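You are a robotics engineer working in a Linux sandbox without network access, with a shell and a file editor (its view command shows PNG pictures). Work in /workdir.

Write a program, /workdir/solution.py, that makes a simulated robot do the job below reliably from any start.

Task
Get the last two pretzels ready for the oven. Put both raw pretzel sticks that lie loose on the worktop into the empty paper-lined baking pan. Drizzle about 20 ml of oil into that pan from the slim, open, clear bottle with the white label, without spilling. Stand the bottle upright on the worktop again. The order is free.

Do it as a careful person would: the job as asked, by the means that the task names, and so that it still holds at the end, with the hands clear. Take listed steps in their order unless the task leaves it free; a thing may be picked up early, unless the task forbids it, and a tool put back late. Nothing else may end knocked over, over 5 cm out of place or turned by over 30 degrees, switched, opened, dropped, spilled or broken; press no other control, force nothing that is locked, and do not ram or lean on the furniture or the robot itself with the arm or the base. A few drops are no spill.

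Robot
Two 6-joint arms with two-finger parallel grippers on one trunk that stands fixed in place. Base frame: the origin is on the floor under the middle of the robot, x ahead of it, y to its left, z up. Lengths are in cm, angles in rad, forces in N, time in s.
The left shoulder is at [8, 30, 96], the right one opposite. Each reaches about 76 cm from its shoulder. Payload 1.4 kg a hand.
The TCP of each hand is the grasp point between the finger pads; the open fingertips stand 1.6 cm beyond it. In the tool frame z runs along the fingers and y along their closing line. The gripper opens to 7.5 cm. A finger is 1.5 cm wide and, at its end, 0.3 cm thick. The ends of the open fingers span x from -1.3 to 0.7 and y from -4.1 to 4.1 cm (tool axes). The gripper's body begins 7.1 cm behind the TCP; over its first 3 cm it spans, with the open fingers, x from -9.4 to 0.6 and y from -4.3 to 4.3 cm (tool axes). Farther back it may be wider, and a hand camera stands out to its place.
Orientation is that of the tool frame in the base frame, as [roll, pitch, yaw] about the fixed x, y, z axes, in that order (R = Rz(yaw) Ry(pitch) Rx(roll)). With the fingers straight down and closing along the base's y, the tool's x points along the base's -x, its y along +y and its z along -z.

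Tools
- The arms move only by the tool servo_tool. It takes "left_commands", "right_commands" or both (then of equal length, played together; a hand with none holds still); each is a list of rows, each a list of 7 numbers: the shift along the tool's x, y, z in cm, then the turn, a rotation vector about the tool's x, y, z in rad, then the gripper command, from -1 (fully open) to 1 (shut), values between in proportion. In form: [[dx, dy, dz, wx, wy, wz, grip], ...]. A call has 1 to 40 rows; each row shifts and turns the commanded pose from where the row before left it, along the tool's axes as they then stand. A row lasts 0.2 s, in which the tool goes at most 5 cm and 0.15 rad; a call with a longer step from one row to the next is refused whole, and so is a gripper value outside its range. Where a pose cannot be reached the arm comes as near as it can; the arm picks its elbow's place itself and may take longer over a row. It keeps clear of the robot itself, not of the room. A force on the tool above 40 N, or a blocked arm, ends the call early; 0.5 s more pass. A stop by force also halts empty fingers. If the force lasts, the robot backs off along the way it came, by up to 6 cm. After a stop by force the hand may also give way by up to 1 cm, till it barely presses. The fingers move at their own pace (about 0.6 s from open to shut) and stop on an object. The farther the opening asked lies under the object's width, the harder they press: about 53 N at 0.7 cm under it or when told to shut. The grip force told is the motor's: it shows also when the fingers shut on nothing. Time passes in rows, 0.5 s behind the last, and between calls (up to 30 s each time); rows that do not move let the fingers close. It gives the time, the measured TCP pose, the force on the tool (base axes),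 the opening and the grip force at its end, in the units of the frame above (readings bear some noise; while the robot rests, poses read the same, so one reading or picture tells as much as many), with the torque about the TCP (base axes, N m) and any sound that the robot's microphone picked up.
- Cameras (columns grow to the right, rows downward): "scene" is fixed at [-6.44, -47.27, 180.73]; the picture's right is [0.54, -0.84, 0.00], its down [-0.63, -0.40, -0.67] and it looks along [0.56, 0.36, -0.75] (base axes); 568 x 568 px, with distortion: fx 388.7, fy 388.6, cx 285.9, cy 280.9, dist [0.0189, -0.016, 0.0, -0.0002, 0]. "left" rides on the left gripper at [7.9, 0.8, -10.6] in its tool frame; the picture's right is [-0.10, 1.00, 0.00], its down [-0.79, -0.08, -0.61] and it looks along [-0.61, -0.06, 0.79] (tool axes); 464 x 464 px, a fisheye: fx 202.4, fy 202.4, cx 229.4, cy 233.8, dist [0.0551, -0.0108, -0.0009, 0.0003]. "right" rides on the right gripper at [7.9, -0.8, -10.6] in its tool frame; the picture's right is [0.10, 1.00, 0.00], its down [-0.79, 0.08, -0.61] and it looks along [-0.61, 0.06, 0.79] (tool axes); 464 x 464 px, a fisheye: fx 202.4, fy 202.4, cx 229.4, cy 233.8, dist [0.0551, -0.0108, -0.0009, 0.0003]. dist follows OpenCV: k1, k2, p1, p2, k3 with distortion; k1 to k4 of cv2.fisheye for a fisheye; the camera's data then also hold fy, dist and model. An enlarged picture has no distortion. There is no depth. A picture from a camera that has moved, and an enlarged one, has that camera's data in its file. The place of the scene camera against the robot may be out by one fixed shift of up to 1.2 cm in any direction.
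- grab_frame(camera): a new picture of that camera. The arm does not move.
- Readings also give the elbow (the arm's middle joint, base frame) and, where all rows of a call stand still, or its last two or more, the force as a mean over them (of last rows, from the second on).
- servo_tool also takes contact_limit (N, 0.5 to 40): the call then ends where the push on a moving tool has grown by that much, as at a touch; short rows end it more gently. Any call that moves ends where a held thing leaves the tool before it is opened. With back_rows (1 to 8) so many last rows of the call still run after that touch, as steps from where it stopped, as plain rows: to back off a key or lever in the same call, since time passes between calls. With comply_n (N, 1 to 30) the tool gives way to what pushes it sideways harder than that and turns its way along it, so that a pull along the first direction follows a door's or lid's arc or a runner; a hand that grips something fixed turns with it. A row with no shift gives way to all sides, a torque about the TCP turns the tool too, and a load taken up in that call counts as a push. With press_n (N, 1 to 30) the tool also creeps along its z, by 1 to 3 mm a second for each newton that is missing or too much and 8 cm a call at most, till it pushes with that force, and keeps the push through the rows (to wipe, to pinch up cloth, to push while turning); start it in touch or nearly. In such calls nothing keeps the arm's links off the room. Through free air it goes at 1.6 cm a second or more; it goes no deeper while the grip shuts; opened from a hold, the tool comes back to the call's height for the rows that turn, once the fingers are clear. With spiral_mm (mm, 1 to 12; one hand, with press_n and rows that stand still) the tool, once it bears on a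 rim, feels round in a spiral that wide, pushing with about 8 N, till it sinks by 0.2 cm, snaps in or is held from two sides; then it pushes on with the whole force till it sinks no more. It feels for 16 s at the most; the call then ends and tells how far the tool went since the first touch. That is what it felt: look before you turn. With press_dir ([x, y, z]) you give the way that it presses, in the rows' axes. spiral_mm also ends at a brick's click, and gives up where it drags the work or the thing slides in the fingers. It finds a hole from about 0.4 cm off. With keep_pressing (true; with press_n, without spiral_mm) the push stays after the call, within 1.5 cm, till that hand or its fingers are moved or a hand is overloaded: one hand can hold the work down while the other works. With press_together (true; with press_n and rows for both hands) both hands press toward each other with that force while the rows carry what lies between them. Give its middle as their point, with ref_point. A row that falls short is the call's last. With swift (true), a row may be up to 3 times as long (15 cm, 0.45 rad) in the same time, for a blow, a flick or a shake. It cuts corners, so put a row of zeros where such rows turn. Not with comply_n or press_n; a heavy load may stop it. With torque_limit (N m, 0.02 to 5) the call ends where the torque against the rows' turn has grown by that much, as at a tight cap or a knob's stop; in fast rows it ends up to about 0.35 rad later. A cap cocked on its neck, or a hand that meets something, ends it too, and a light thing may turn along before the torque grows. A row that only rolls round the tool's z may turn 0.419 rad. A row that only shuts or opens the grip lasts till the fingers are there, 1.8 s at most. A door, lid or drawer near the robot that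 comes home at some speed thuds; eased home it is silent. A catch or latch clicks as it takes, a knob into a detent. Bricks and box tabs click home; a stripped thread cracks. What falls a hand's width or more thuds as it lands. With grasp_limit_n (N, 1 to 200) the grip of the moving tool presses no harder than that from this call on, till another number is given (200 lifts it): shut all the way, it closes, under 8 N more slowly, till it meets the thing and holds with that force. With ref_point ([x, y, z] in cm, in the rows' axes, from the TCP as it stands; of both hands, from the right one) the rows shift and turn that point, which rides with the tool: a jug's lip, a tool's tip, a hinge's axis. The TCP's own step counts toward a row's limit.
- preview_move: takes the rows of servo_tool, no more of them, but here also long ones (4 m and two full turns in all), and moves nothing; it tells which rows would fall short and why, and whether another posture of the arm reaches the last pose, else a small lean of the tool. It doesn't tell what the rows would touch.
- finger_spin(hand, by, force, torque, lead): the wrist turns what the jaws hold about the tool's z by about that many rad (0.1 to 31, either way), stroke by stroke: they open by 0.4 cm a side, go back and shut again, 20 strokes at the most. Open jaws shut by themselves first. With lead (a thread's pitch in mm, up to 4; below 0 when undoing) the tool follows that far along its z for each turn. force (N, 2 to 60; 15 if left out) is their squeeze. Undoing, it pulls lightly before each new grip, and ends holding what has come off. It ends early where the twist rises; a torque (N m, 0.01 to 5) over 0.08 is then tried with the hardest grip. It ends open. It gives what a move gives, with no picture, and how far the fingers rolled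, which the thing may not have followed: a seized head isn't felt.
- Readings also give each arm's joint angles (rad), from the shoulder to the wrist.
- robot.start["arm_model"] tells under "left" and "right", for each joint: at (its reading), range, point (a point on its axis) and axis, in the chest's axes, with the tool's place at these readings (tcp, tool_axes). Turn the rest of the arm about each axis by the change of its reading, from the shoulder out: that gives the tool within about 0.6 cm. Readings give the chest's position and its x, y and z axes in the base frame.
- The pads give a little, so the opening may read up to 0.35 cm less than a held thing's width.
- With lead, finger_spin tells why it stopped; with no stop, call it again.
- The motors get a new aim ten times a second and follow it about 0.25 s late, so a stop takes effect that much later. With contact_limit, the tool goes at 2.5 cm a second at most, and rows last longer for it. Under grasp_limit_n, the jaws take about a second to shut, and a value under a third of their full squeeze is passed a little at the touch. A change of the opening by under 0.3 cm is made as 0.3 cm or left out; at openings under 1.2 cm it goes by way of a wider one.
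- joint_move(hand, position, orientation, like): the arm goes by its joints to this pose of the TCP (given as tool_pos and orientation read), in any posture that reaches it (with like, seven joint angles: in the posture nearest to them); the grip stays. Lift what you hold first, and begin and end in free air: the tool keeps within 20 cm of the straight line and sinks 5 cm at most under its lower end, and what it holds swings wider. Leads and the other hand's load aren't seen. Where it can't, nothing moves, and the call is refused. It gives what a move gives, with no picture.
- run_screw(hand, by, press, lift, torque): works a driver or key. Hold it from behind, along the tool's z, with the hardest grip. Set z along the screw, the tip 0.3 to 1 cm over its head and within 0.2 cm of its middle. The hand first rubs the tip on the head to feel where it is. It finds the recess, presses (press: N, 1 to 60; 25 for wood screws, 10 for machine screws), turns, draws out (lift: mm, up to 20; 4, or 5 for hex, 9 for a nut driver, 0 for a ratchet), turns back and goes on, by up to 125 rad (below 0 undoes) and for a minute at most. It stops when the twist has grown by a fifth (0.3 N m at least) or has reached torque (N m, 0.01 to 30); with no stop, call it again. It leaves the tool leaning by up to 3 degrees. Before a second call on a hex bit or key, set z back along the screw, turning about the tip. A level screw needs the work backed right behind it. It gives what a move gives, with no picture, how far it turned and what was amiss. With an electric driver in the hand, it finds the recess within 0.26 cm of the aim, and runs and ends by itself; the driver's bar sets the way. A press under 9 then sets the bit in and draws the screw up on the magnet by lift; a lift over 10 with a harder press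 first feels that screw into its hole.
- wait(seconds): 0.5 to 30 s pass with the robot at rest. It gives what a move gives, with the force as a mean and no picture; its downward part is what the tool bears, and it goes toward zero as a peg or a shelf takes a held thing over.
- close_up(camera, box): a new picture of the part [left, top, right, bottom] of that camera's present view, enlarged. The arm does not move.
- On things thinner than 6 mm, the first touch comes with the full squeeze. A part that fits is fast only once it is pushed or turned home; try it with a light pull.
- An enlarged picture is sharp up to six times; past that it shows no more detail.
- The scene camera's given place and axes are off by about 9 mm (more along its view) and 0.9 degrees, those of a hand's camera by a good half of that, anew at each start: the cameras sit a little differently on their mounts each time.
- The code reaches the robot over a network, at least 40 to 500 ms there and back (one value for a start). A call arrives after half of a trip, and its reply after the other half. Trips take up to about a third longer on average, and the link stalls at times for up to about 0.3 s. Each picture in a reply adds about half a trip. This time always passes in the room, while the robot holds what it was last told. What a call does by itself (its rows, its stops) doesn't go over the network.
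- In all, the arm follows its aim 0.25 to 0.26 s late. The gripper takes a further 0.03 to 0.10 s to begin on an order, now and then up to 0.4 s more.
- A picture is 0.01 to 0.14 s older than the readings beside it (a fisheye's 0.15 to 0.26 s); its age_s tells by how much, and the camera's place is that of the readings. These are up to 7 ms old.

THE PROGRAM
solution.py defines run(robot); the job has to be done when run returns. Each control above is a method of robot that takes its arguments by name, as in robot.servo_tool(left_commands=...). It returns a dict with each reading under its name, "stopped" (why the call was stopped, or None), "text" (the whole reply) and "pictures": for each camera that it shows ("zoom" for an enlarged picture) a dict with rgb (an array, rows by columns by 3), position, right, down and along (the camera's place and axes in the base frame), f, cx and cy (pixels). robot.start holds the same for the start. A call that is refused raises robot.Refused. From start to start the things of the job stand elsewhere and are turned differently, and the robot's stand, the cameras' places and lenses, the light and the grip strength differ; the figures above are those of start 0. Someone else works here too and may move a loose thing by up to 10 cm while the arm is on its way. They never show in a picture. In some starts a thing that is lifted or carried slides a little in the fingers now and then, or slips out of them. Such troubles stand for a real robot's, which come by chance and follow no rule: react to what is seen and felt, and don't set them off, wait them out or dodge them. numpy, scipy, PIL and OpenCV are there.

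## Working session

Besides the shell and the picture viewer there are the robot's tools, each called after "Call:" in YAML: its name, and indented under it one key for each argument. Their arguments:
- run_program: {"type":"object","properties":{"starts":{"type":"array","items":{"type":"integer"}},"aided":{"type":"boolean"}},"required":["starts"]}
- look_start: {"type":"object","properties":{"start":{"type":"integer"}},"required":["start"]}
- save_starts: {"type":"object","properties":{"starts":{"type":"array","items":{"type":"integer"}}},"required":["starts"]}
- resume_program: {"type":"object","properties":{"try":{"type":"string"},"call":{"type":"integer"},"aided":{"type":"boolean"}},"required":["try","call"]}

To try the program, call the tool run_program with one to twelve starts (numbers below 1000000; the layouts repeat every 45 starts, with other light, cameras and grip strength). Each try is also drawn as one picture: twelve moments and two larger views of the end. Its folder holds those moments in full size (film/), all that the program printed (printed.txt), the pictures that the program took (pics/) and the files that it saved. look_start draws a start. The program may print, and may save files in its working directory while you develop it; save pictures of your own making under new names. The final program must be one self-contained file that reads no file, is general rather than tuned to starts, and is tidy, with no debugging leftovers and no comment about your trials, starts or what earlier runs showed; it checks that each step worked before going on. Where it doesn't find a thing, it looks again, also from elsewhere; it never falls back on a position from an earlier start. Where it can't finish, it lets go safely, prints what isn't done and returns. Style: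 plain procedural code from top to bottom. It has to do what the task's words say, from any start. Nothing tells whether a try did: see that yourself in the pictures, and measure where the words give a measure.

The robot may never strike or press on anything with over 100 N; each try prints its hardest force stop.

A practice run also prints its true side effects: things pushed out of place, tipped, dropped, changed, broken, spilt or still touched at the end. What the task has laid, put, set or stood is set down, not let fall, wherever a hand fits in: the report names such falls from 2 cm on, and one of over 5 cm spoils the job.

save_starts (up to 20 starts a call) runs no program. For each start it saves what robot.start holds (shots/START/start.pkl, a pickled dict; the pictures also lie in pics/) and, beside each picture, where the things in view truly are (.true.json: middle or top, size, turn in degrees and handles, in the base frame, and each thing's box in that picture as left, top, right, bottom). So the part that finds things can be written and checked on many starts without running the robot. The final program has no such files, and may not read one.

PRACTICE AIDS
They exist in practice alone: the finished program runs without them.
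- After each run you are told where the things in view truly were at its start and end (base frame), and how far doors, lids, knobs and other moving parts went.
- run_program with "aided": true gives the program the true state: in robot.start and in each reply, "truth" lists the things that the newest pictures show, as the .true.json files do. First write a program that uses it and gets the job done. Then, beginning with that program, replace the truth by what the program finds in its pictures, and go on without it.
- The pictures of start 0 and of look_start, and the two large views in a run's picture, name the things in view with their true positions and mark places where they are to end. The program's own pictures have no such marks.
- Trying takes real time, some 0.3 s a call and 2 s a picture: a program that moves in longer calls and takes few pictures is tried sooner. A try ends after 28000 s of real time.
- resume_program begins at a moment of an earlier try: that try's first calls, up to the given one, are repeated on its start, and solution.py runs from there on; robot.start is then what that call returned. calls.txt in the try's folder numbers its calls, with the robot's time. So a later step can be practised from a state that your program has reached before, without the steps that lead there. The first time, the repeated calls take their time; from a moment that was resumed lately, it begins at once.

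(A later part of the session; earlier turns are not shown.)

```bash
cd /workdir; cat src/f_job.py
```

```text
# ---------------------------------------------------------------- looking the worktop over

def same_pan(a, b, within):
    twist = wrapped(bearing(a[:3, 0]) - bearing(b[:3, 0]), np.pi)
    return length(a[:3, 3] - b[:3, 3]) < within and abs(twist) < 0.25


def agreed_pan(sightings):
    """The mean pose of the sightings that back each other best, or None."""
    groups = [[(pan, sure) for pan, sure in sightings if sure > 0 and same_pan(pan, first, 9)]
              for first, _ in sightings]
    group = max(groups, key=lambda members: sum(sure for _, sure in members))
    if sum(sure for _, sure in group) < 0.4:
        return None
    pans, weights = np.array([pan for pan, _ in group]), np.array([sure for _, sure in group]) ** 2
    yaw = bearing(weights @ heading(2 * bearing(pans[:, :3, 0]))) / 2
    return pose(np.average(pans[:, :3, 3], axis=0, weights=weights), turn(yaw * UP))


def watch_pan(job, pictures):
    """Follow the pan, and what lies in it, with new pictures; says whether they show it."""
    sightings = [find_pan(picture, job.pan) for picture in pictures]
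    pan = agreed_pan(sightings)
    if pan is None:
        return False
    if same_pan(pan, job.pan, 4.5):
        job.pan = agreed_pan(sightings + [(job.pan, 0.6)])
    else:
        job.laid = [SimpleNamespace(points=stick.points + (pan - job.pan)[:3, 3]) for stick in job.laid]
        job.pan = pan
    return True


def settle_pan(job, pictures):
    """Find the pan afresh, and align the scene camera with what all cameras agree on."""
    sightings = [find_pan(picture) for picture in pictures]
    job.pan = agreed_pan(sightings)
    pan, sure = sightings[-1]
    if job.pan is not None and sure > 0.25 and same_pan(pan, job.pan, 9):
        shift = (pan - job.pan)[:3, 3]
        job.mount["scene"] = job.mount.get("scene", 0) + shift
        pictures[-1]["position"] = pictures[-1]["position"] - shift
    return job.pan is not None


def survey(job, view):
    """Pictures from both lookouts and from the scene camera; None if they don't show the pan."""
    travel(job, {hand: facing_pan(job, hand, offset) for hand, offset in zip(SIDE, VIEWS[view % len(VIEWS)])})
    pictures = [look(job, camera) for camera in ("right", "left", "scene")]
    for picture in pictures[:2]:
        hand = picture["camera"]
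        if hand not in job.mount:
            shift, match = mount_error(picture, tool(job, hand))
            if match > 0.55:
                job.mount[hand] = shift
    job.settled = (job.settled and watch_pan(job, pictures)) or settle_pan(job, pictures)
    return pictures if job.settled else None


def check_pan(job, hand):
    """Follow the pan if it has been moved while this hand is busy; one picture will do if it has not."""
    pictures = []
    for camera in (other(hand), "scene", hand):
        pictures.append(look(job, camera))
        pan, sure = find_pan(pictures[-1], job.pan)
        if sure > 0.2 and same_pan(pan, job.pan, 3.5):
            return
    watch_pan(job, pictures)


def lies_in(pan, dough):
    return (rim_gap(pan, dough.points) > 0).mean() > 0.75


def is_loose_stick(pan, dough):
    return dough.odd < 12 and within_reach(dough.middle) and rim_gap(pan, dough.middle) < 3 and not lies_in(pan, dough)


def loose_sticks(job, pictures):
    """The sticks that are yet to be laid, the likeliest first; the scene camera's view corrects the count."""
    views = [find_dough(picture) for picture in pictures]
    inside = [dough for dough in views[-1] if lies_in(job.pan, dough)]
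    count = np.digitize(sum(dough.area for dough in inside), (20, 85))
    if count > len(job.laid):
        job.laid = [SimpleNamespace(points=np.concatenate([dough.points for dough in inside]))] * count
    views = [[dough for dough in view if is_loose_stick(job.pan, dough)] for view in views]
    del job.laid[max(0, 2 - sum(stick.odd < 3 for stick in views[-1])):]

    def doubt(stick):
        return stick.odd + 3 * sum(length(stick.middle - place) < 5 for place in job.missed)

    views = [sorted(sticks, key=doubt)[:2 - len(job.laid)] for sticks in views]
    return max(views, key=lambda sticks: sum(1 / (3 + doubt(stick)) for stick in sticks))


def sight_bottle(job, picture, near=None):
    """Foot and axis of the bottle, confirmed in an enlarged picture; or None."""
    for foot, axis, match in find_bottles(picture, near):
        if match > 0.3 and abs(foot[2] - WORKTOP) < 14:
            enlarged = look(job, picture["camera"], box_around(picture, foot + 5 * axis, 8))
            foot, axis, match = fit_bottle(enlarged, foot, axis, (0.3, 0.12, 0.05))
            if match > 0.46:
                return foot, axis
    return None


def locate_bottle(job, pictures):
    """Note where the bottle stands; says whether a hand's camera shows it."""
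    for picture in pictures[:2]:
        found = sight_bottle(job, picture)
        if found:
            job.bottle = on_worktop(picture, found[0])
            return True
    return False


# ---------------------------------------------------------------- the sticks

def spot_stick(job, picture, place, within):
    """The loose stick that lies nearest to the place, or None."""
    sticks = [dough for dough in find_dough(picture)
              if is_loose_stick(job.pan, dough) and length(dough.middle - place) < within]
    return min(sticks, key=lambda stick: length(stick.middle - place) + stick.odd / 2, default=None)


def line_up(job, hand, stick, kept):
    """Bring the open fingers close over the stick; gives it, its picture and the poses to take and lay it; or None."""
    for _ in range(5):
        plan = plan_transfer(hand, pinches(hand, stick, job.pan, job.bottle), job.laid + kept, job.pan, job.bottle)
        if plan is None or not travel(job, {hand: raised(hand, plan[0], job.pan, job.bottle)}):
            return None
        take, lay = plan
        near = np.clip(WORKTOP + 14 - carried(take, [[7.9, 0, -10.6]])[0, 2], 4, 10)
        for allowed in (3.0, 2.0):
            picture = look(job, hand)
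            seen = spot_stick(job, picture, stick.middle, 16)
            if seen is None:
                return None
            twist = wrapped(seen.angle - stick.angle, np.pi)
            miss = length(seen.middle - stick.middle) + 5 * abs(twist)
            take = pose(seen.middle, turn(twist * UP)) @ shifted(take, -stick.middle)
            stick = seen
            if miss > allowed or not fits(hand, take, job.pan, job.bottle, 0.05):
                break
            if allowed < 3:
                return stick, picture, take, lay
            over = backed(take, near)
            job.opening[hand] = ASTRIDE
            if not glide(job, hand, over if fits(hand, over, slack=0.05) else raised(hand, take, job.pan, job.bottle)):
                return None
    return None


def feel_worktop(job, hand, take, start, rows):
    """How much higher than expected the fingertips meet the worktop, by the arm's readings."""
    take = backed(take, abs(take[2, 1]) * (job.opening[hand] - BESIDE) / 2)
    if not glide(job, hand, backed(take, start)):
        return np.inf
    touch_down(job, hand, 2, rows, (take - backed(take, 1))[:3, 3])
    return tool(job, hand)[2, 3] - take[2, 3]


def pick_stick(job, hand, stick, picture, take):
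    """Set the fingertips on the worktop astride the stick's middle and pinch it gently; gives the arm's sag, or None."""
    glide(job, hand, backed(take, 3.5))
    sag = feel_worktop(job, hand, take, 2.2, 14)
    if sag > 2.6:
        return None
    seen = spot_stick(job, dict(picture, position=picture["position"] - sag * UP), stick.middle, 5) or stick
    take = shifted(take, seen.middle - stick.middle + sag * UP)
    glide(job, hand, backed(take, 1.2))
    job.opening[hand] = BESIDE
    sag += feel_worktop(job, hand, take, 0.8, 9)
    if sag > 2.6:
        return None
    job.opening[hand] = PINCHED
    for _ in range(2):
        if follow(job, {hand: [shifted(tool(job, hand), 0.1 * UP)] * 9}, grasp_limit_n=DOUGH_GRIP):
            break
    return sag if job.reading[hand + "_opening"] > PINCHED + 0.15 else None


def ferry(job, hand, low):
    """Carry the sagging stick in one move, high over the paper's edge, till it hangs above this pose."""
    def paths():
        now = tool(job, hand)
        first, last = (raised(hand, place, job.pan, job.bottle, CARRY_HEIGHT) for place in (now, low))
        return {hand: np.concatenate([straight(now, first), plan_route(hand, first, last, job.pan, job.bottle)])}

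    return persist(job, paths)


def carry_stick(job, hand, take, lay, kept):
    """Bring the stick over a free place in the pan, or else back; gives the pose for laying it down."""
    for _ in range(3):
        if not ferry(job, hand, lay):
            break
        pan = job.pan
        check_pan(job, hand)
        if same_pan(job.pan, pan, 2):
            return lay
        plan = plan_transfer(hand, take[None], job.laid + kept, job.pan, job.bottle)
        if plan is None:
            break
        lay = plan[1]
    ferry(job, hand, take)
    return take


def release_stick(job, hand, low):
    """Open the fingers a little and lift them clear."""
    set_opening(job, hand, RELEASED, 3, grasp_limit_n=200)
    glide(job, hand, backed(tool(job, hand), 3.0))
    job.opening[hand] = FULL_OPENING
    glide(job, hand, raised(hand, low, job.pan, job.bottle))


def put_down(job, hand, low):
    """Lower the stick till it lies, and let go."""
    glide(job, hand, shifted(low, 1.5 * UP), 4.0)
    glide(job, hand, low, 1.5)
    release_stick(job, hand, low)


def move_stick(job, loose):
    """One try at bringing the first of the loose sticks into the pan."""
    plan = plan_sticks(loose, job.laid, job.pan, job.bottle)
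    if plan is None:
        return False
    hand, kept = plan
    make_room(job, hand)
    lined_up = line_up(job, hand, loose[0], kept)
    if lined_up is None:
        return False
    stick, picture, take, lay = lined_up
    sag = pick_stick(job, hand, stick, picture, take)
    if sag is None:
        release_stick(job, hand, take)
        return False
    lay = carry_stick(job, hand, take, lay, kept)
    put_down(job, hand, shifted(lay, (sag + STICK_DROP) * UP))
    laid = [dough for dough in find_dough(look(job, hand)) if lies_in(job.pan, dough) and stick_gap(lay[:3, 3], [dough]) < 3]
    job.laid += laid[:1]
    return bool(laid)


def lay_sticks(job):
    view = 0
    for _ in range(9):
        pictures = survey(job, view)
        loose = pictures and loose_sticks(job, pictures)
        if len(job.laid) == 2:
            return
        if not loose:
            view += 1
            continue
        locate_bottle(job, pictures)
        if not move_stick(job, loose):
            job.missed.append(loose[0].middle)
            view += 1
        job.opening = dict.fromkeys(SIDE, FULL_OPENING)


# ---------------------------------------------------------------- taking and returning the bottle

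def standing(foot, axis, azimuth):
    """The pose of a bottle with this foot and axis, its x toward the azimuth."""
    y = unit(np.cross(axis, heading(azimuth)))
    return pose(foot, np.column_stack([np.cross(y, axis), y, axis]))


def holds_bottle(job, hand):
    return abs(job.reading[hand + "_opening"] - 2 * BOTTLE_RADIUS) < 0.7


def track_bottle(job, hold):
    """An enlarged picture of the held bottle's foot, and the bottle's pose; notes any sliding in the fingers."""
    picture = look(job, hold.hand, hold.box)
    bottle = camera_pose(picture) @ np.linalg.inv(camera_pose(hold.seen[0])) @ hold.seen[1]
    slid = follow_label(picture, bottle, hold.seen)
    if slid is not None:
        bottle, hold.seen = slid, (picture, slid)
    hold.held = np.linalg.inv(tool(job, hold.hand)) @ bottle
    return picture, bottle


def close_in(job, hand, azimuth, dip):
    """Bring the open fingers around the bottle, looking at each step; gives the bottle's pose, or None."""
    grasp = side_grasp(job.bottle, azimuth, dip)
    if not travel(job, {hand: stood_off(grasp, STAND_OFF)}):
        return None
    for ahead, allowed in ((6.0, 3.0), (2.5, 1.8), (0.0, 1.2)):
        found = sight_bottle(job, look(job, hand), job.bottle)
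        if found is None:
            job.bottle_seen = False
            break
        bottle = standing(*found, azimuth)
        aim = bottle @ side_grasp(np.zeros(3), 0.0, dip)
        aim[2, 3] = np.clip(aim[2, 3], grasp[2, 3] - 0.5, grasp[2, 3] + 1)
        job.bottle = np.append(aim[:2, 3], WORKTOP)
        if length(aim[:3, 3] - grasp[:3, 3]) > allowed or not fits(hand, stood_off(aim, -0.7), slack=0.04):
            break
        grasp = aim
        if not (glide(job, hand, stood_off(grasp, ahead + 0.5), 2.0) and glide(job, hand, stood_off(grasp, ahead))):
            break
    else:
        return bottle
    back_away(job, hand, grasp)
    return None


def back_away(job, hand, grasp):
    """Draw the open fingers back from the bottle."""
    if dot((grasp - tool(job, hand))[:3, 3], heading(bearing(grasp[:3, 2]))) < 6:
        glide(job, hand, stood_off(grasp, 6), 2.0)
    glide(job, hand, stood_off(grasp, STAND_OFF))


def let_go(job, hand):
    set_opening(job, hand, FULL_OPENING)
    back_away(job, hand, tool(job, hand))


def take_bottle(job):
    """Grip the bottle around its label; gives the hold, or None."""
    for _ in range(4):
        plan = job.bottle_seen and plan_side_grasp(job.bottle, job.pan, job.laid)
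        if not plan:
            break
        hand = plan[0]
        make_room(job, hand)
        bottle = close_in(job, *plan)
        if bottle is None:
            continue
        set_opening(job, hand, 0.0, 6, grasp_limit_n=BOTTLE_GRIP)
        if not holds_bottle(job, hand):
            let_go(job, hand)
            continue
        box = box_around(look(job, hand), carried(bottle, [1.7 * UP])[0], 4.8)
        picture = look(job, hand, box)
        foot, axis, match = max((fit_bottle(picture, bottle[:3, 3], bottle[:3, 2], gaps, (1, 0, 1.5, 0), lean)
                                 for gaps, lean in (((0.1, 0.04), 0.02), ((0.6, 0.25, 0.1, 0.04), 0.06))),
                                key=lambda fit: fit[2])
        if match < 0.38:
            let_go(job, hand)
            continue
        home = standing(foot, axis, plan[1])
        return SimpleNamespace(hand=hand, box=box, home=home, seen=(picture, home),
                               held=np.linalg.inv(tool(job, hand)) @ home)
    return None


def carry_bottle(job, hold, bottle):
    """Lead the held bottle straight to this pose, and see how it sits in the fingers there."""
    arrived = glide(job, hold.hand, bottle @ np.linalg.inv(hold.held)) and holds_bottle(job, hold.hand)
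    track_bottle(job, hold)
    return arrived


def stand_bottle(job, hold):
    """Set the bottle down where it stood and let go; says whether it is seen standing."""
    if holds_bottle(job, hold.hand):
        for height in (BOTTLE_LIFT, 2.5):
            carry_bottle(job, hold, shifted(hold.home, height * UP))
        glide(job, hold.hand, shifted(hold.home, 0.8 * UP) @ np.linalg.inv(hold.held))
        touch_down(job, hold.hand, 3, 10, -UP)
    let_go(job, hold.hand)
    return sight_bottle(job, look(job, hold.hand), hold.home[:3, 3]) is not None


# ---------------------------------------------------------------- pouring

def tilt_of(job, hold):
    return np.arccos(np.clip((tool(job, hold.hand) @ hold.held)[2, 2], -1, 1)) + hold.misread


def tilting(hold, first, last, twist=0.11):
    """The tool's way that takes the bottle from one tilt to another over the spout's spot."""
    def poses(share):
        return pouring(hold.spout, first + share * (last - first) - hold.misread) @ np.linalg.inv(hold.held)

    return timed(poses, twist=twist)


def tilt_bottle(job, hold, tilt):
    arrived = persist(job, lambda: {hold.hand: tilting(hold, tilt_of(job, hold), tilt)})
    return arrived and holds_bottle(job, hold.hand)


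def pour_portion(job, hold, tilt, rest):
    """Tip the bottle to the tilt for the time of a portion and back to rest, in one move."""
    if not tilt_bottle(job, hold, tilt - 8 * DEG):
        return False
    tipping = tilting(hold, tilt_of(job, hold), tilt, 0.07)
    staying = tipping[-1:].repeat(round(PORTION_TIME / 0.2) - 2, 0)
    path = np.concatenate([tipping, staying, tilting(hold, tilt, rest)])
    return follow(job, {hold.hand: path}) or tilt_bottle(job, hold, rest)


def find_vertical(job, hold):
    """Learn by how much the arm misreads the tilt, which decides the flow; says whether that worked."""
    pictures = []
    for tilt in PLUMB_TILTS:
        if not tilt_bottle(job, hold, tilt):
            return False
        pictures.append(look(job, hold.hand))
    hold.up, support = plumb_line(pictures)
    axis = (tool(job, hold.hand) @ hold.held)[:3, 2]
    hold.misread = np.arccos(axis @ hold.up) - np.arccos(axis[2])
    return support > 2.5


def read_gauge(job, hold, tilt):
    """What the bottle holds, gauged at this tilt, and the match; or None."""
    if abs(tilt_of(job, hold) - tilt) > 3 * DEG and not tilt_bottle(job, hold, tilt):
        return None
    order(job, "wait", seconds=1.2)
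    picture, bottle = track_bottle(job, hold)
    level, match = oil_level(picture, bottle[:3, 3], bottle[:3, 2], hold.up)
    volume = volume_below(np.arccos(bottle[:3, 2] @ hold.up), level)
    return SimpleNamespace(tilt=tilt, volume=volume, match=match) if match > 0.42 else None


def first_gauges(job, hold):
    """The gaugings before pouring that agree with one another, the clearest first."""
    gauges = [gauge for gauge in (read_gauge(job, hold, tilt) for tilt in GAUGE_TILTS) if gauge]
    gauges = [gauge for gauge in gauges if abs(gauge.volume - np.median([each.volume for each in gauges])) < 8]
    return sorted(gauges, key=lambda gauge: 0.3 * abs(gauge.tilt - 69 * DEG) - min(gauge.match, 0.65))


def oil_gone(job, hold, gauges):
    """What has left the bottle since those gaugings, read at the same tilt; or None."""
    for first in gauges:
        now = read_gauge(job, hold, first.tilt)
        if now and -6 < first.volume - now.volume < 60:
            return first.volume - now.volume
    return None


def over_pan(job, hold):
    """Whether the spout's spot still lies well within the pan."""
    check_pan(job, hold.hand)
    return rim_gap(job.pan, hold.spout.spot) > 6


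def drizzle(job, hold):
    """Pour in ever smaller portions, gauging what is left in the bottle after each and learning how it flows."""
    gauges = find_vertical(job, hold) and first_gauges(job, hold)
    if not gauges:
        return
    volume = np.median([gauge.volume for gauge in gauges])
    job.fill = job.fill or volume
    before = job.poured = max(job.poured, job.fill - volume - 6)
    lead, most = 0.0, 3.0
    for _ in range(12):
        missing, left = OIL_WANTED - job.poured, volume - job.poured + before
        if missing < 1.3 or not over_pan(job, hold):
            break
        aim = min(most, 0.45 * missing + 0.6)
        tilt = solve(lambda t: outflow(left, t + lead) - aim, 70 * DEG, MOST_TILT)
        job.poured += aim
        gone = oil_gone(job, hold, gauges) if pour_portion(job, hold, tilt, gauges[0].tilt) else None
        if gone is None:
            break
        job.poured = before + gone
        portion = max(job.poured - OIL_WANTED + missing, 0.3)
        lead = solve(lambda e: outflow(left, tilt + e) - portion, -12 * DEG, 12 * DEG)
        most = 3.0 + 2 * portion


def oil_missing(job):
    return OIL_WANTED - job.poured > 2.5


def use_bottle(job):
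    """One try at pouring the oil and standing the bottle back."""
    hold = take_bottle(job)
    if hold is None:
        return
    lifted = carry_bottle(job, hold, shifted(hold.home, BOTTLE_LIFT * UP))
    for sides in ((-1, 1), (-1, 1), (1, -1)):
        hold.spout = lifted and oil_missing(job) and plan_spout(hold.hand, hold.held, job.pan, job.laid, sides)
        if not hold.spout:
            break
        hold.spout.spot[2] += np.clip(hold.home[2, 3] - WORKTOP, 0, 2.5)
        hold.misread = 0.0
        if not carry_bottle(job, hold, pouring(hold.spout, np.array(0.0))):
            break
        if over_pan(job, hold):
            drizzle(job, hold)
            tilt_bottle(job, hold, 0.0)
    job.bottle_stands = stand_bottle(job, hold)


def pour_oil(job):
    for view in range(1, 7):
        pictures = survey(job, view)
        job.bottle_seen = bool(pictures) and locate_bottle(job, pictures)
        if job.bottle_seen:
            job.bottle_stands = True
            if oil_missing(job):
                use_bottle(job)
        if job.bottle_stands and not oil_missing(job):
            return


# ---------------------------------------------------------------- the job

def run(robot):
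    job = SimpleNamespace(robot=robot, reading=robot.start, opening=dict.fromkeys(SIDE, FULL_OPENING), mount={},
                          pan=None, settled=False, laid=[], missed=[], bottle=None, bottle_stands=True,
                          fill=None, poured=0.0)
    job.pan = agreed_pan([find_pan(dict(robot.start["pictures"]["scene"], camera="scene"))])
    rise(job)
    lay_sticks(job)
    pour_oil(job)
    travel(job, {hand: lookout(hand, 0.0) for hand in SIDE})

    print("Sticks laid in the pan: %d. Oil poured: %.1f ml." % (len(job.laid), job.poured))
    if len(job.laid) < 2:
        print("Not done: %d of the two sticks could not be laid in the pan." % (2 - len(job.laid)))
    if oil_missing(job):
        print("Not done: about %.0f ml of oil are still missing." % (OIL_WANTED - job.poured))
    if not job.bottle_stands:
        print("Not done: the bottle was not seen standing upright again.")
```

```bash
cd /workdir; cat src/b_vis.py src/e_move.py
```

```text
# ---------------------------------------------------------------- pictures

def camera_pose(picture):
    axes = np.column_stack([picture["right"], picture["down"], picture["along"]])
    return pose(np.asarray(picture["position"], float), axes)


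def project(picture, points):
    """Pixels of base frame points, and whether they fall within the picture."""
    camera = camera_pose(picture)
    x, y, z = np.moveaxis((points - camera[:3, 3]) @ camera[:3, :3], -1, 0)
    k = picture.get("dist")
    if picture.get("model") == "fisheye":
        radius = np.hypot(x, y) + 1e-9
        angle = np.arctan2(radius, z)
        scale = angle * np.polyval([k[3], k[2], k[1], k[0], 1], angle ** 2) / radius
        x, y, seen = x * scale, y * scale, angle < 1.03
    else:
        x, y = x / np.maximum(z, 1e-3), y / np.maximum(z, 1e-3)
        square = x * x + y * y
        seen = (z > 0) & (square < 2)
        if k is not None:
            scale = np.polyval([k[4], k[1], k[0], 1], np.minimum(square, 2))
            x, y = x * scale, y * scale
    pixels = np.stack([picture["f"] * x + picture["cx"], picture.get("fy", picture["f"]) * y + picture["cy"]], -1)
    return pixels, seen & (pixels > 1).all(-1) & (pixels < np.array(picture["rgb"].shape[1::-1]) - 2).all(-1)


def sample(picture, image, points):
    """The image's values at a table of base frame points, and whether they are in view."""
    pixels, seen = project(picture, points)
    return cv2.remap(image, np.clip(pixels, -1, 4000).astype(np.float32), None, cv2.INTER_LINEAR), seen


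def log_colours(picture, blur, erase=0):
    """Log colours, so that differences don't depend on the light; dark print up to erase px is removed."""
    image = np.log(picture["rgb"].astype(np.float32) + 12)
    if erase > 1:
        image = cv2.morphologyEx(image, cv2.MORPH_CLOSE, disc(erase))
    return cv2.GaussianBlur(image, (0, 0), blur)


def disc(size):
    return cv2.getStructuringElement(cv2.MORPH_ELLIPSE, (int(size) | 1,) * 2)


def yellow(colours):
    return (colours[..., 0] + colours[..., 1]) / 2 - colours[..., 2]


def pink(colours):
    """Sets the paper apart from the worktop, in warm light as in cold."""
    return colours[..., 0] - 1.6 * colours[..., 1] + 0.6 * colours[..., 2]


def ground_grid(height, cell):
    x, y = np.meshgrid(np.arange(15, 95, cell), np.arange(-85, 85, cell), indexing="ij")
    return np.dstack([x, y, np.full_like(x, height)])


def worktop_white(picture, image):
    """The log colour of the pale surfaces around the robot."""
    colours, seen = sample(picture, image, ground_grid(WORKTOP, 2.0)[5:-8])
    colours = colours[seen] if seen.sum() > 20 else image.reshape(-1, 3)
    return np.median(colours[colours[:, 2] >= np.percentile(colours[:, 2], 65)], axis=0)


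def search(score, mean, spread, rounds=8, count=300):
    """Climb to the best score by drawing ever closer around the best guesses."""
    random = np.random.default_rng(0)
    mean, cover = np.array(mean, float), np.diag(np.square(spread))
    for _ in range(rounds):
        guesses = random.multivariate_normal(mean, cover, count)
        guesses[0] = mean
        best = guesses[np.argsort(-score(guesses))[:count // 10]]
        cover = 0.25 * cover + 0.375 * ((best - mean).T @ (best - mean) / len(best) + np.cov(best.T))
        mean = best.mean(0)
    return mean, float(score(mean[None])[0])


def straight_edges(picture):
    """The rays to both ends of each straight edge in a fisheye picture, apart from those of the gripper."""
    grey = cv2.cvtColor(np.sqrt(picture["rgb"] * 255.0).astype(np.uint8), cv2.COLOR_RGB2GRAY)
    ends = cv2.createLineSegmentDetector().detect(grey)[0]
    ends = np.reshape([] if ends is None else ends, (-1, 2, 2)) - [picture["cx"], picture["cy"]]
    flat, angles = ends / [picture["f"], picture["fy"]], np.linspace(0, 1.3, 300)
    angle = np.interp(length(flat), angles * np.polyval([*picture["dist"][::-1], 1], angles ** 2), angles)
    rays = np.dstack([along(np.sin(angle), unit(flat)), np.cos(angle)])
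    middle = rays.mean(1)
    keep = (length(rays[:, 0] - rays[:, 1]) > 0.05) & (middle[:, 2] > 0.48)
    keep &= (middle[:, 1] < -0.15) | (np.abs(middle[:, 0]) > 0.62)
    return rays[keep] @ camera_pose(picture)[:3, :3].T


def plumb_line(pictures):
    """The true vertical as a hand's camera sees it, from the room's square edges; and how much edge backs it."""
    a, b = np.moveaxis(np.concatenate([straight_edges(picture) for picture in pictures]), 1, 0)
    size, normal, middle = length(a - b), unit(np.cross(a, b)), unit(a + b)

    def room(g):
        return turn(g * [1, 1, 0]) @ turn(g * UP)

    def score(g, blur):
        axes = room(g)
        off = ((normal @ axes) ** 2 / np.maximum(1 - (middle @ axes) ** 2, 0.05)).min(-1)
        return np.exp(-0.5 * off / (blur ** 2 + (0.0015 / size) ** 2)) @ size

    guesses = np.column_stack(combinations(np.arange(-8, 9, 2), np.arange(-8, 9, 2), np.arange(-44, 45, 2))) * DEG
    guess, _ = search(lambda g: score(g, 0.015), guesses[score(guesses, 0.025).argmax()], [0.03] * 3, 5, 150)
    guess, support = search(lambda g: score(g, 0.007), guess, [0.01] * 3, 5, 150)
    return room(guess) @ UP, support / len(pictures)


# ---------------------------------------------------------------- finding the pan

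def paper_outline(inset):
    """Points along the paper's four sides, in the pan's axes."""
    (a, b), s, t = PAPER_HALF - inset, np.linspace(-17, 17, 10), np.linspace(-10.5, 10.5, 10)
    return np.array([[u, v, 0] for v in (-b, b) for u in s] + [[u, v, 0] for u in (-a, a) for v in t])


def paper_layers(picture):
    """How pink each pixel is, whether it is pale, and whether it may show paper or worktop at all."""
    image = log_colours(picture, 1.5)
    colours = image - worktop_white(picture, image)
    lit = colours.mean(-1) > -0.6
    tint = np.where(lit, np.maximum(yellow(colours), -0.03), 2).astype(np.float32)
    dough = (cv2.morphologyEx(tint, cv2.MORPH_TOPHAT, np.ones((81, 81))) > 0.11) & (tint < 0.45)
    free = cv2.dilate(dough.astype(np.uint8), disc(5)) == 0
    pale = lit & free & (np.abs(yellow(colours)) < 0.27) & (np.abs(pink(colours)) < 0.11)
    return np.dstack([np.clip(pink(colours), -0.1, 0.1), pale, free]).astype(np.float32)


def paper_score(picture, layers, poses, gap):
    """How well sheets at these poses match an evenly pink patch: in all, and side by side."""
    u, v = combinations(np.linspace(-15, 15, 5), np.linspace(-9, 9, 4))
    face, seen = sample(picture, layers, carried(poses, np.column_stack([u, v, 0 * u])))
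    weight = face[..., 1] * seen + 1e-3
    tint = np.average(face[..., 0], 1, weight)[:, None]
    uneven = np.average(np.abs(face[..., 0] - tint), 1, weight)
    foreign = ((face[..., 2] - face[..., 1]) * seen).mean(1)
    (inner, seen_in), (outer, seen_out) = (sample(picture, layers, carried(poses, paper_outline(g))) for g in (gap, -gap))
    paper_in, paper_out = (s[..., 1] * (1 + np.tanh((s[..., 0] - tint + 0.016) / 0.012)) / 2 for s in (inner, outer))
    border = paper_in * (outer[..., 1] - paper_out + 0.4 * (outer[..., 2] - outer[..., 1])) * seen_in * seen_out
    wrong = (inner[..., 1] - paper_in) * seen_in + paper_out * seen_out
    sides = (border - 0.4 * wrong).reshape(len(poses), 4, -1).mean(-1)
    return sides.mean(1) - 0.25 * foreign - 8 * uneven, sides


def find_pan(picture, near=None):
    """The pan's pose (x along its length) and how sure that is, from 0 to 1."""
    layers = paper_layers(picture)
    x, y, yaw = combinations(np.arange(32, 76, 2.5), np.arange(-55, 56, 2.5), np.arange(0, 180, 9) * DEG)
    if near is not None:
        close = (np.hypot(x - near[0, 3], y - near[1, 3]) < 15) & (np.abs(wrapped(yaw - bearing(near[:3, 0]), np.pi)) < 0.6)
        x, y, yaw = x[close], y[close], yaw[close]
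    eye = camera_pose(picture)[:3, 3]
    sway = 3 * DEG if picture.get("model") == "fisheye" else 0.7 * DEG

    def placed(g):
        """Sheets at x, y, yaw, as they appear to a camera that is out of level."""
        out_of_level = turn(np.column_stack([g[:, 3], g[:, 4], 0 * g[:, 0]]))
        middle = np.column_stack([g[:, 0], g[:, 1], np.full(len(g), PAPER_EDGE)]) - eye
        return pose(eye + (out_of_level @ middle[..., None])[..., 0], out_of_level @ turn(along(g[:, 2], UP)))

    def score(g, gap):
        return paper_score(picture, layers, placed(g), gap)[0] - 0.01 * dot(g[:, 3:], g[:, 3:]) / sway ** 2

    guesses = np.column_stack([x, y, yaw, 0 * x, 0 * x])
    scores, fits_found = score(guesses, 3.0), []
    for _ in range(3):
        guess = guesses[scores.argmax()]
        scores[(length(guesses[:, :2] - guess[:2]) < 12) & (np.abs(wrapped(yaw - guess[2], np.pi)) < 0.6)] = -9
        fits_found.append(search(lambda g: score(g, 2.2), guess, [4, 4, 0.1, sway, sway], 7, 200))
    guess, _ = max(fits_found, key=lambda fit: fit[1])
    guess, _ = search(lambda g: score(g, 1.2), guess, [1.5, 1.5, 0.03, sway / 2, sway / 2], 6, 200)
    sure, sides = paper_score(picture, layers, placed(guess[None]), 1.8)
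    pinned = min(sides[0, :2].max(), sides[0, 2:].max()) > 0.25
    return pose(np.array([guess[0], guess[1], WORKTOP]), turn(guess[2] * UP)), max(float(sure[0]), 0) * pinned


# ---------------------------------------------------------------- finding the sticks

def find_dough(picture):
    """Dough-coloured patches on the worktop; "odd" tells how unlike a straight stick each is."""
    cell = 0.4
    image = log_colours(picture, 0.7)
    grid = ground_grid(STICK_MIDDLE, cell)
    colours, seen = sample(picture, image, grid)
    colours = cv2.GaussianBlur(colours - worktop_white(picture, image).astype(np.float32), (0, 0), 0.8)
    lit = seen & (colours.mean(-1) > -0.8)
    tint = np.where(lit, yellow(colours), 2).astype(np.float32)
    excess = np.where(lit, tint - cv2.morphologyEx(tint, cv2.MORPH_OPEN, disc(9 / cell)), 0)
    hue = (colours[..., 0] - colours[..., 1]) / np.maximum(colours[..., 1] - colours[..., 2], 0.01)
    dough = (excess > 0.11) & (tint < 0.85) & (hue < 0.75)
    dough = cv2.morphologyEx(dough.astype(np.uint8), cv2.MORPH_OPEN, disc(1.2 / cell))
    count, labels, stats, _ = cv2.connectedComponentsWithStats(dough)
    patches = []
    for label in range(1, count):
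        area = stats[label, cv2.CC_STAT_AREA] * cell ** 2
        if not 8 < area < 160:
            continue
        blob = labels == label
        points = grid[blob]
        direction = np.linalg.eigh(np.cov(points.T))[1][:, -1]
        run = points @ direction
        ends = np.percentile(run, [0.5, 99.5])
        span = ends[1] - ends[0]
        odd = (((span - 2 * STICK_HALF) / 3) ** 2 + ((area / span - 2.9) / 1.2) ** 2
               + ((np.median(excess[blob]) - 0.19) / 0.055) ** 2 + ((np.median(hue[blob]) - 0.38) / 0.12) ** 2)
        patches.append(SimpleNamespace(middle=points[np.abs(run - ends.mean()) < 2.5].mean(0), angle=bearing(direction),
                                       points=points[::len(points) // 25], area=area, odd=odd))
    return patches


# ---------------------------------------------------------------- moving and looking

def order(job, control, **arguments):
    reply = getattr(job.robot, control)(**arguments)
    if "left_tool_pos" in reply:
        job.reading = reply
    return reply


def tool(job, hand):
    axes = Rotation.from_euler("xyz", job.reading[hand + "_orientation"]).as_matrix()
    return pose(np.array(job.reading[hand + "_tool_pos"], float), axes)


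def is_at(job, hand, goal):
    now = tool(job, hand)
    return length(now[:3, 3] - goal[:3, 3]) < 3 and length(turn_between(now, goal)) < 0.2


def follow(job, paths, **options):
    """Lead the hands through their poses, one a row, and say whether they got to the end."""
    paths = {hand: [tool(job, hand), *straight(tool(job, hand), path[0]), *path[1:]] for hand, path in paths.items()}
    count = max(len(path) for path in paths.values()) - 1
    paths = {hand: path + path[-1:] * (count + 1 - len(path)) for hand, path in paths.items()}
    for first in range(0, count, 40):
        rows = {}
        for hand, path in paths.items():
            grip = 1 - 2 * job.opening[hand] / FULL_OPENING
            rows[hand + "_commands"] = [np.hstack([(b - a)[:3, 3] @ a[:3, :3], turn_between(a, b), grip]).tolist()
                                        for a, b in zip(path[first:first + 40], path[first + 1:])]
        if order(job, "servo_tool", **rows, **options)["stopped"]:
            return False
        if not all(is_at(job, hand, path[min(first + 40, count)]) for hand, path in paths.items()):
            return False
    return True


def persist(job, paths):
    """Follow paths(), taking them up anew where an arm only fell short or the held thing shifted."""
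    for _ in range(3):
        if follow(job, paths()):
            return True
        if job.reading["stopped"] and "left the tool" not in job.reading["stopped"]:
            break
    return False


def glide(job, hand, goal, step=3.0):
    return persist(job, lambda: {hand: straight(tool(job, hand), goal, step)})


def travel(job, goals):
    """Bring the hands to their goals by clear routes."""
    return persist(job, lambda: {hand: plan_route(hand, tool(job, hand), goal, job.pan, job.bottle)
                                 for hand, goal in goals.items()})


def set_opening(job, hand, opening, rows=1, **options):
    job.opening[hand] = opening
    return follow(job, {hand: [tool(job, hand)] * rows}, **options)


def touch_down(job, hand, force, rows, direction):
    """Sink until the hand, or what it holds, bears lightly on what is under it."""
    now = tool(job, hand)
    follow(job, {hand: [now] * rows}, press_n=force, press_dir=(unit(direction) @ now[:3, :3]).tolist())


def rise(job):
    """Both hands go straight up, clear of the worktop's edge, and on to a lookout."""
    paths = {}
    for hand in SIDE:
        now = tool(job, hand)
        azimuth = bearing(now[:3, 3] - arm_base(hand))
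        up = pose(np.append(now[:2, 3], max(now[2, 3], WORKTOP + 13)), pointing(azimuth, 70 * DEG))
        paths[hand] = np.concatenate([straight(now, up), swung(hand, up, lookout(hand, azimuth))])
    follow(job, paths)


def facing_pan(job, hand, offset, inward=45 * DEG):
    """The lookout toward the pan, turned by the offset, and not too far toward the other arm."""
    toward = -SIDE[hand] * 15 * DEG if job.pan is None else bearing(job.pan[:3, 3] - arm_base(hand))
    return lookout(hand, SIDE[hand] * np.clip(SIDE[hand] * (toward + offset), -inward, 50 * DEG))


def other(hand):
    return "left" if hand == "right" else "right"


def make_room(job, hand):
    """The other arm keeps out of the way, and watches the pan."""
    travel(job, {other(hand): facing_pan(job, other(hand), -SIDE[hand] * 25 * DEG, 20 * DEG)})


def look(job, camera, box=None):
    """A new picture, or an enlarged part of the view, with the camera's place corrected for its mount."""
    if box is None:
        picture = order(job, "grab_frame", camera=camera)["pictures"][camera]
    else:
        picture = order(job, "close_up", camera=camera, box=box)["pictures"]["zoom"]
    shift = job.mount.get(camera, np.zeros(3))
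    if camera in SIDE:
        shift = tool(job, camera)[:3, :3] @ shift
    return dict(picture, camera=camera, position=picture["position"] - shift)


def box_around(picture, point, radius):
    size = len(picture["rgb"])
    half = np.clip(radius * picture["f"] / length(point - picture["position"]), size / 12, size / 3)
    middle = np.clip(project(picture, point)[0], [half, half + size / 15], size - half)
    return np.concatenate([middle - half, middle + half]).astype(int).tolist()
```

```bash
cd /workdir; cat src/d_plan.py; cat dev/wrap.py; cat dev/lg.py; cat mk.sh
```

```text
# ---------------------------------------------------------------- planning

def pinch(place, angle, lean, cant):
    """The tool astride a stick, fingertips on the worktop: leaning along the stick, canted across it."""
    axes = turn(along(cant, heading(angle))) @ pointing(angle, np.pi / 2 - lean)
    tips = np.array([[x, y, 1.6] for x in (-0.8, 0.7) for y in (-2.0, 2.0)])
    height = WORKTOP - (axes[..., 2, :] @ tips.T).min(-1)
    middle = place * [1, 1, 0] + STICK_MIDDLE * UP
    return pose(middle + along((height - STICK_MIDDLE) / axes[..., 2, 2], axes[..., 2]), axes)


def lean_of(poses):
    return np.arcsin(dot(poses[..., :3, 2], unit(np.cross(poses[..., :3, 1], UP))))


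def stick_points(middle, angle):
    return middle[..., None, :] + along(np.linspace(-STICK_HALF, STICK_HALF, 7), heading(angle)[..., None, :])


def rim_gap(pan, points):
    return (PAN_FLOOR_HALF - np.abs(in_pan_axes(pan, points))).min(-1)


def stick_gap(points, sticks):
    gaps = np.full(points.shape[:-1], 30.0)
    for stick in sticks:
        gaps = np.minimum(gaps, length((points[..., None, :] - stick.points)[..., :2]).min(-1))
    return gaps


def strain(hand, poses):
    """A cost for canted fingers and for a nearly straight elbow, with which the arm is least exact."""
    return (poses[..., 2, 1] / 0.25) ** 2 + 3 * np.maximum(0, 0.9 - joints(hand, poses)[..., 2])


def backed(poses, height):
    """The tool lifted within the plane midway between its fingers."""
    up = UP - poses[2, 1] * poses[:3, 1]
    return shifted(poses, height * up / up[2])


def raised(hand, low, pan, bottle, height=HOVER_HEIGHT):
    """The pose lifted to the height, the fingers swung outward as little as the arm needs."""
    hinge = np.cross(heading(bearing(low[:3, 3] - arm_base(hand))), UP)
    options = pose(np.append(low[:2, 3], height), turn(along(np.arange(0, 55, 3) * DEG, hinge)) @ low[:3, :3])
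    return options[fits(hand, options, pan, bottle).argmax()]


def workable(hand, low, pan, bottle):
    """Whether the arm reaches these poses and can lift the tool straight off them."""
    return fits(hand, low, pan, bottle) & fits(hand, shifted(low, 4 * UP), slack=0.07)


def pinches(hand, stick, pan, bottle):
    """The poses in which the hand can take the stick."""
    flip, lean, cant = combinations([0, np.pi], np.arange(-24, 49, 6) * DEG, np.arange(-36, 37, 3) * DEG)
    poses = pinch(stick.middle, stick.angle + flip, lean, cant)
    return poses[workable(hand, poses, pan, bottle)]


def berths(pan, laid):
    """Places for a stick in the pan, with a cost for lying askew, near the rim or near laid sticks."""
    u, v, yaw = combinations(np.arange(-12, 12.1, 1.5), np.arange(-7.5, 7.6, 1.5), np.arange(0, 180, 15) * DEG)
    middle, angle = carried(pan, np.column_stack([u, v, 0 * u])), yaw + bearing(pan[:3, 0])
    points = stick_points(middle, angle)
    rim = rim_gap(pan, points).min(-1)
    cost = (0.6 * np.maximum(0, 4.5 - rim) ** 2 + crowding(stick_gap(points, laid).min(-1))
            + 0.3 * np.abs(np.sin(2 * yaw)))
    room = (rim > 1.8) & (cost < 10)
    return middle[room], angle[room], cost[room]


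def crowding(gap):
    return 0.5 * np.maximum(0, 8 - gap) ** 2 + 100 * (gap < 4)


def transfers(hand, takes, places, pan, bottle):
    """For each place in the pan: the least cost, and the poses for taking a stick and laying it there."""
    middle, angle, cost = places
    flip, dip = combinations([0, np.pi], np.arange(86, 35, -5) * DEG)
    angle = angle[:, None] + flip
    fingers = pointing(bearing(middle - arm_base(hand))[:, None], dip)[..., 2]
    lean = np.arcsin(dot(fingers, heading(angle)))
    cant = np.arctan2(dot(fingers, heading(angle + np.pi / 2)), -fingers[..., 2])
    lays = pinch(middle[:, None], angle, lean, cant)
    good = workable(hand, shifted(lays, STICK_DROP * UP), pan, bottle) & (np.abs(cant) < 38 * DEG)
    if not good.any() or not len(takes):
        return np.full(len(middle), np.inf), lays[:, 0], lays[:, 0]
    slant = np.abs(lean[good][:, None] - lean_of(takes))
    twist = np.abs(joints(hand, lays[good])[:, None, 5] - joints(hand, takes)[:, 5])
    pairs = strain(hand, takes) + 0.6 * strain(hand, lays[good])[:, None] + (slant / (13 * DEG)) ** 2 + 0.6 * twist
    total, take = np.full(good.shape, np.inf), np.zeros(good.shape, int)
    total[good], take[good] = pairs.min(1), pairs.argmin(1)
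    best = np.arange(len(middle)), total.argmin(1)
    return cost + total[best], takes[take[best]], lays[best]


def plan_sticks(loose, laid, pan, bottle):
    """The hand for the first loose stick, and the place to keep free for the second; or None."""
    places = berths(pan, laid)
    costs = [np.array([transfers(hand, pinches(hand, stick, pan, bottle), places, pan, bottle)[0] for hand in SIDE])
             for stick in loose]
    if not np.isfinite(costs[0]).any():
        return None
    first, kept = costs[0].min(0).argmin(), []
    if len(loose) > 1 and np.isfinite(costs[1]).any():
        points = stick_points(*places[:2])
        gaps = np.array([length(points[:, :, None] - other).min((1, 2)) for other in points])
        total = costs[0].min(0)[:, None] + costs[1].min(0) + crowding(gaps)
        first, second = np.unravel_index(total.argmin(), total.shape)
        kept = [SimpleNamespace(points=points[second])]
    return list(SIDE)[costs[0][:, first].argmin()], kept


def plan_transfer(hand, takes, others, pan, bottle):
    """The best of these poses for taking a stick, and the pose for laying it down; or None."""
    cost, take, lay = transfers(hand, takes, berths(pan, others), pan, bottle)
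    return (take[cost.argmin()], lay[cost.argmin()]) if np.isfinite(cost).any() else None


def side_grasp(foot, azimuth, dip):
    """The tool around the label, so high that its camera sees the band of oil from just above."""
    return pose(foot + along(3.9 + 7.9 * np.cos(dip) - 10.6 * np.sin(dip), UP), pointing(azimuth, dip))


def stood_off(grasp, back):
    """The tool drawn back level from the bottle, and raised once the fingers are clear of it."""
    back = np.asarray(back, float)
    return shifted(grasp, along(-back, heading(bearing(grasp[:3, 2]))) + along(0.7 * np.maximum(0, back - 6), UP))


def pouring(spout, tilt):
    """Poses of the bottle, tilted toward the spout's spot and just clear of the pan."""
    toward = heading(spout.azimuth + spout.side * 70 * DEG)
    sine, cosine = np.sin(tilt), np.cos(tilt)
    foot = spout.spot - along(BOTTLE_HEIGHT * sine + 12 * cosine ** 2, toward)
    foot[..., 2] = spout.spot[2] + BOTTLE_LIFT + BOTTLE_RADIUS * sine - np.minimum(0, 17 * cosine)
    return pose(foot, turn(along(tilt, np.cross(UP, toward))) @ turn(spout.azimuth * UP))


def plan_spout(hand, held, pan, laid, sides=(-1, 1)):
    """Where and from which side to pour with the bottle held so in the hand, or None."""
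    u, v = combinations(np.arange(-8, 8.1, 2), np.arange(-4, 4.1, 2))
    spots = carried(pan, np.column_stack([u, v, 0 * u]))
    merit = (np.minimum(rim_gap(pan, spots), 10.5) + 0.5 * np.minimum(stick_gap(spots, laid), 6)
             - 0.02 * length(spots - arm_base(hand)))
    tilts = np.append(np.array([0, 25, 50, 70, 90]) * DEG, MOST_TILT)
    for side in np.array(sides) * SIDE[hand]:
        for spot in spots[np.argsort(-merit)]:
            for skew in np.array([-12, -22, -2, -32, 8, 18]) * DEG:
                spout = SimpleNamespace(spot=spot, side=side, azimuth=bearing(spot - arm_base(hand)) + side * skew)
                if fits(hand, pouring(spout, tilts) @ np.linalg.inv(held), pan, slack=0.13).all():
                    return spout
    return None


def plan_side_grasp(foot, pan, laid):
    """Hand, azimuth and dip for taking the bottle so that it can be poured from, or None."""
    choices = []
    for hand in SIDE:
        for skew, dip in zip(*combinations(np.arange(-50, 51, 10) * DEG, np.arange(20, 4, -5) * DEG)):
            azimuth = bearing(foot - arm_base(hand)) + skew
            grasp = side_grasp(foot, azimuth, dip)
            way = np.concatenate([stood_off(grasp, [-1.5, 3, 6, 9, STAND_OFF]), [shifted(grasp, BOTTLE_LIFT * UP)]])
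            if fits(hand, way, pan).all():
                near_pan = max(0, 11 + rim_gap(pan, carried(way[:3], [[7.9, 0, -10.6]])).max())
                cost = abs(skew) / 0.26 - dip / 0.09 + length(foot - arm_base(hand)) / 10 + near_pan / 2
                choices.append((cost + 3 * strain(hand, way[0]), hand, azimuth, dip))
    for _, hand, azimuth, dip in sorted(choices):
        if plan_spout(hand, np.linalg.inv(side_grasp(foot, azimuth, dip)) @ pose(foot, turn(azimuth * UP)), pan, laid):
            return hand, azimuth, dip
    return None


def plan_route(hand, start, goal, pan, bottle):
    """Rows from start to goal: direct if that is clear, else drawn in and raised on the way."""
    first, last = (lookout(hand, bearing(p[:3, 3] - arm_base(hand))) for p in (start, goal))
    for stops in ([], [last], [first], [first, last]):
        stops = [start] + stops + [goal]
        path = np.concatenate([swung(hand, a, b) for a, b in zip(stops, stops[1:])])
        between = (length(path[:, :3, 3] - start[:3, 3]) > 3) & (length(path[:, :3, 3] - goal[:3, 3]) > 3)
        clear = fits(hand, path, pan, bottle, 0.0) & (path[:, 2, 3] > min(start[2, 3], goal[2, 3]) - 1.5)
        if clear[between].all():
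            break
    return path




# ---- development log
import pickle as _pickle, sys as _sys, time as _time, traceback as _tb
_LOG = []
def _plain(v):
    if isinstance(v, dict): return {k: _plain(x) for k, x in v.items() if k not in ('rgb', 'robot', 'reading', 'arm_model')}
    if isinstance(v, SimpleNamespace): return SimpleNamespace(**_plain(vars(v)))
    if isinstance(v, (list, tuple)): return [_plain(x) for x in v]
    if isinstance(v, np.ndarray): return v.copy()
    if callable(v): return None
    return v
def _trace(name):
    f = globals()[name]
    def g(*a, **k):
        callers = [x.name for x in _tb.extract_stack()[:-1] if x.name not in ('g', '<listcomp>', '<genexpr>', '<lambda>')][-4:]
        t = _time.process_time()
        r = f(*a, **k)
        _LOG.append(dict(f=name, by=callers, a=_plain(a[1:] if name == 'order' else a), k=_plain(k), r=_plain(r), cpu=_time.process_time() - t))
        return r
    globals()[name] = g
for _n in ('order look find_pan find_dough find_bottles fit_bottle mount_error oil_level plumb_line follow_label find_vertical check_pan oil_gone first_gauges survey line_up pick_stick feel_worktop carry_stick put_down '
           'move_stick take_bottle close_in track_bottle read_gauge tilt_bottle pour_portion drizzle stand_bottle sight_bottle plan_sticks plan_transfer plan_side_grasp watch_pan settle_pan loose_sticks').split():
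    if _n in globals(): _trace(_n)
_run = run
def run(robot):
    t = _time.time()
    _LOG.append(dict(f='start', by=[], a=[], k={}, r=_plain(robot.start), cpu=0))
    try: _run(robot)
    except Exception: print(_tb.format_exc()[-700:])
    finally:
        _pickle.dump(_LOG, open('log.pkl', 'wb')); print('real %.0f s' % (_time.time() - t))
import sys; sys.path.insert(0,'/workdir/dev')
from util import *
exec(parts('a','b','c','d','e','f','g','h'))
np.set_printoptions(precision=1,suppress=True,linewidth=200)
def log(run):
    L=pickle.load(open(glob.glob(f'/workdir/runs/{run}/log.pkl')[0],'rb'))
    files=sorted(f for f in glob.glob(f'/workdir/runs/{run}/pics/*.png') if not os.path.basename(f).startswith('000'))
    i=0; reading=L[0]['r']; truth=[]; pic=None; n=0; known={}
    for e in L:
        if e['f']=='order':
            n+=1; r=e['r']
            if 'left_tool_pos' in r: reading=r
            if r.get('pictures'): pic=files[i] if i<len(files) else None; i+=1; truth=r.get('truth',[])
        e.update(reading=reading,truth=truth,file=pic,n=n,t=reading['time_s'])
        key=lambda p:(p['camera'],tuple(np.round(p['along'],5)),p['f'],p['cx'])
        if e['f']=='start': known[key(dict(e['r']['pictures']['scene'],camera='scene'))]=(f'/workdir/runs/{run}/pics/000_scene.png',e['r'].get('truth',[]))
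        if e['f']=='look': known[key(e['r'])]=(pic,truth)
        for x in e['a']:
            if isinstance(x,dict) and 'camera' in x: e['file'],e['truth']=known[key(x)]; e['pic']=x
    return L
def pic_of(e):
    p=dict(e['r'] if e['f']=='look' else e['pic']); p['rgb']=load(e['file'])['rgb']; p['name']=e['file']; return p
def tr(e,name): return [t for t in e['truth'] if t['name']==name]
def tool_of(e,hand): return tool(SimpleNamespace(reading=e['reading']),hand)
def stick_angle(t):
    k=np.array(t['corners'])[:,:2]; return bearing(np.linalg.svd(k-k.mean(0))[2][0])
def num(e): return os.path.basename(e['file'])[:-4] if e['file'] else ''
#!/bin/bash
cd /workdir
if [ "$1" = final ]; then cat src/*.py > solution.py; else cat src/*.py dev/wrap.py $1 > solution.py; fi
python3 -m py_compile solution.py && wc -l solution.py
```

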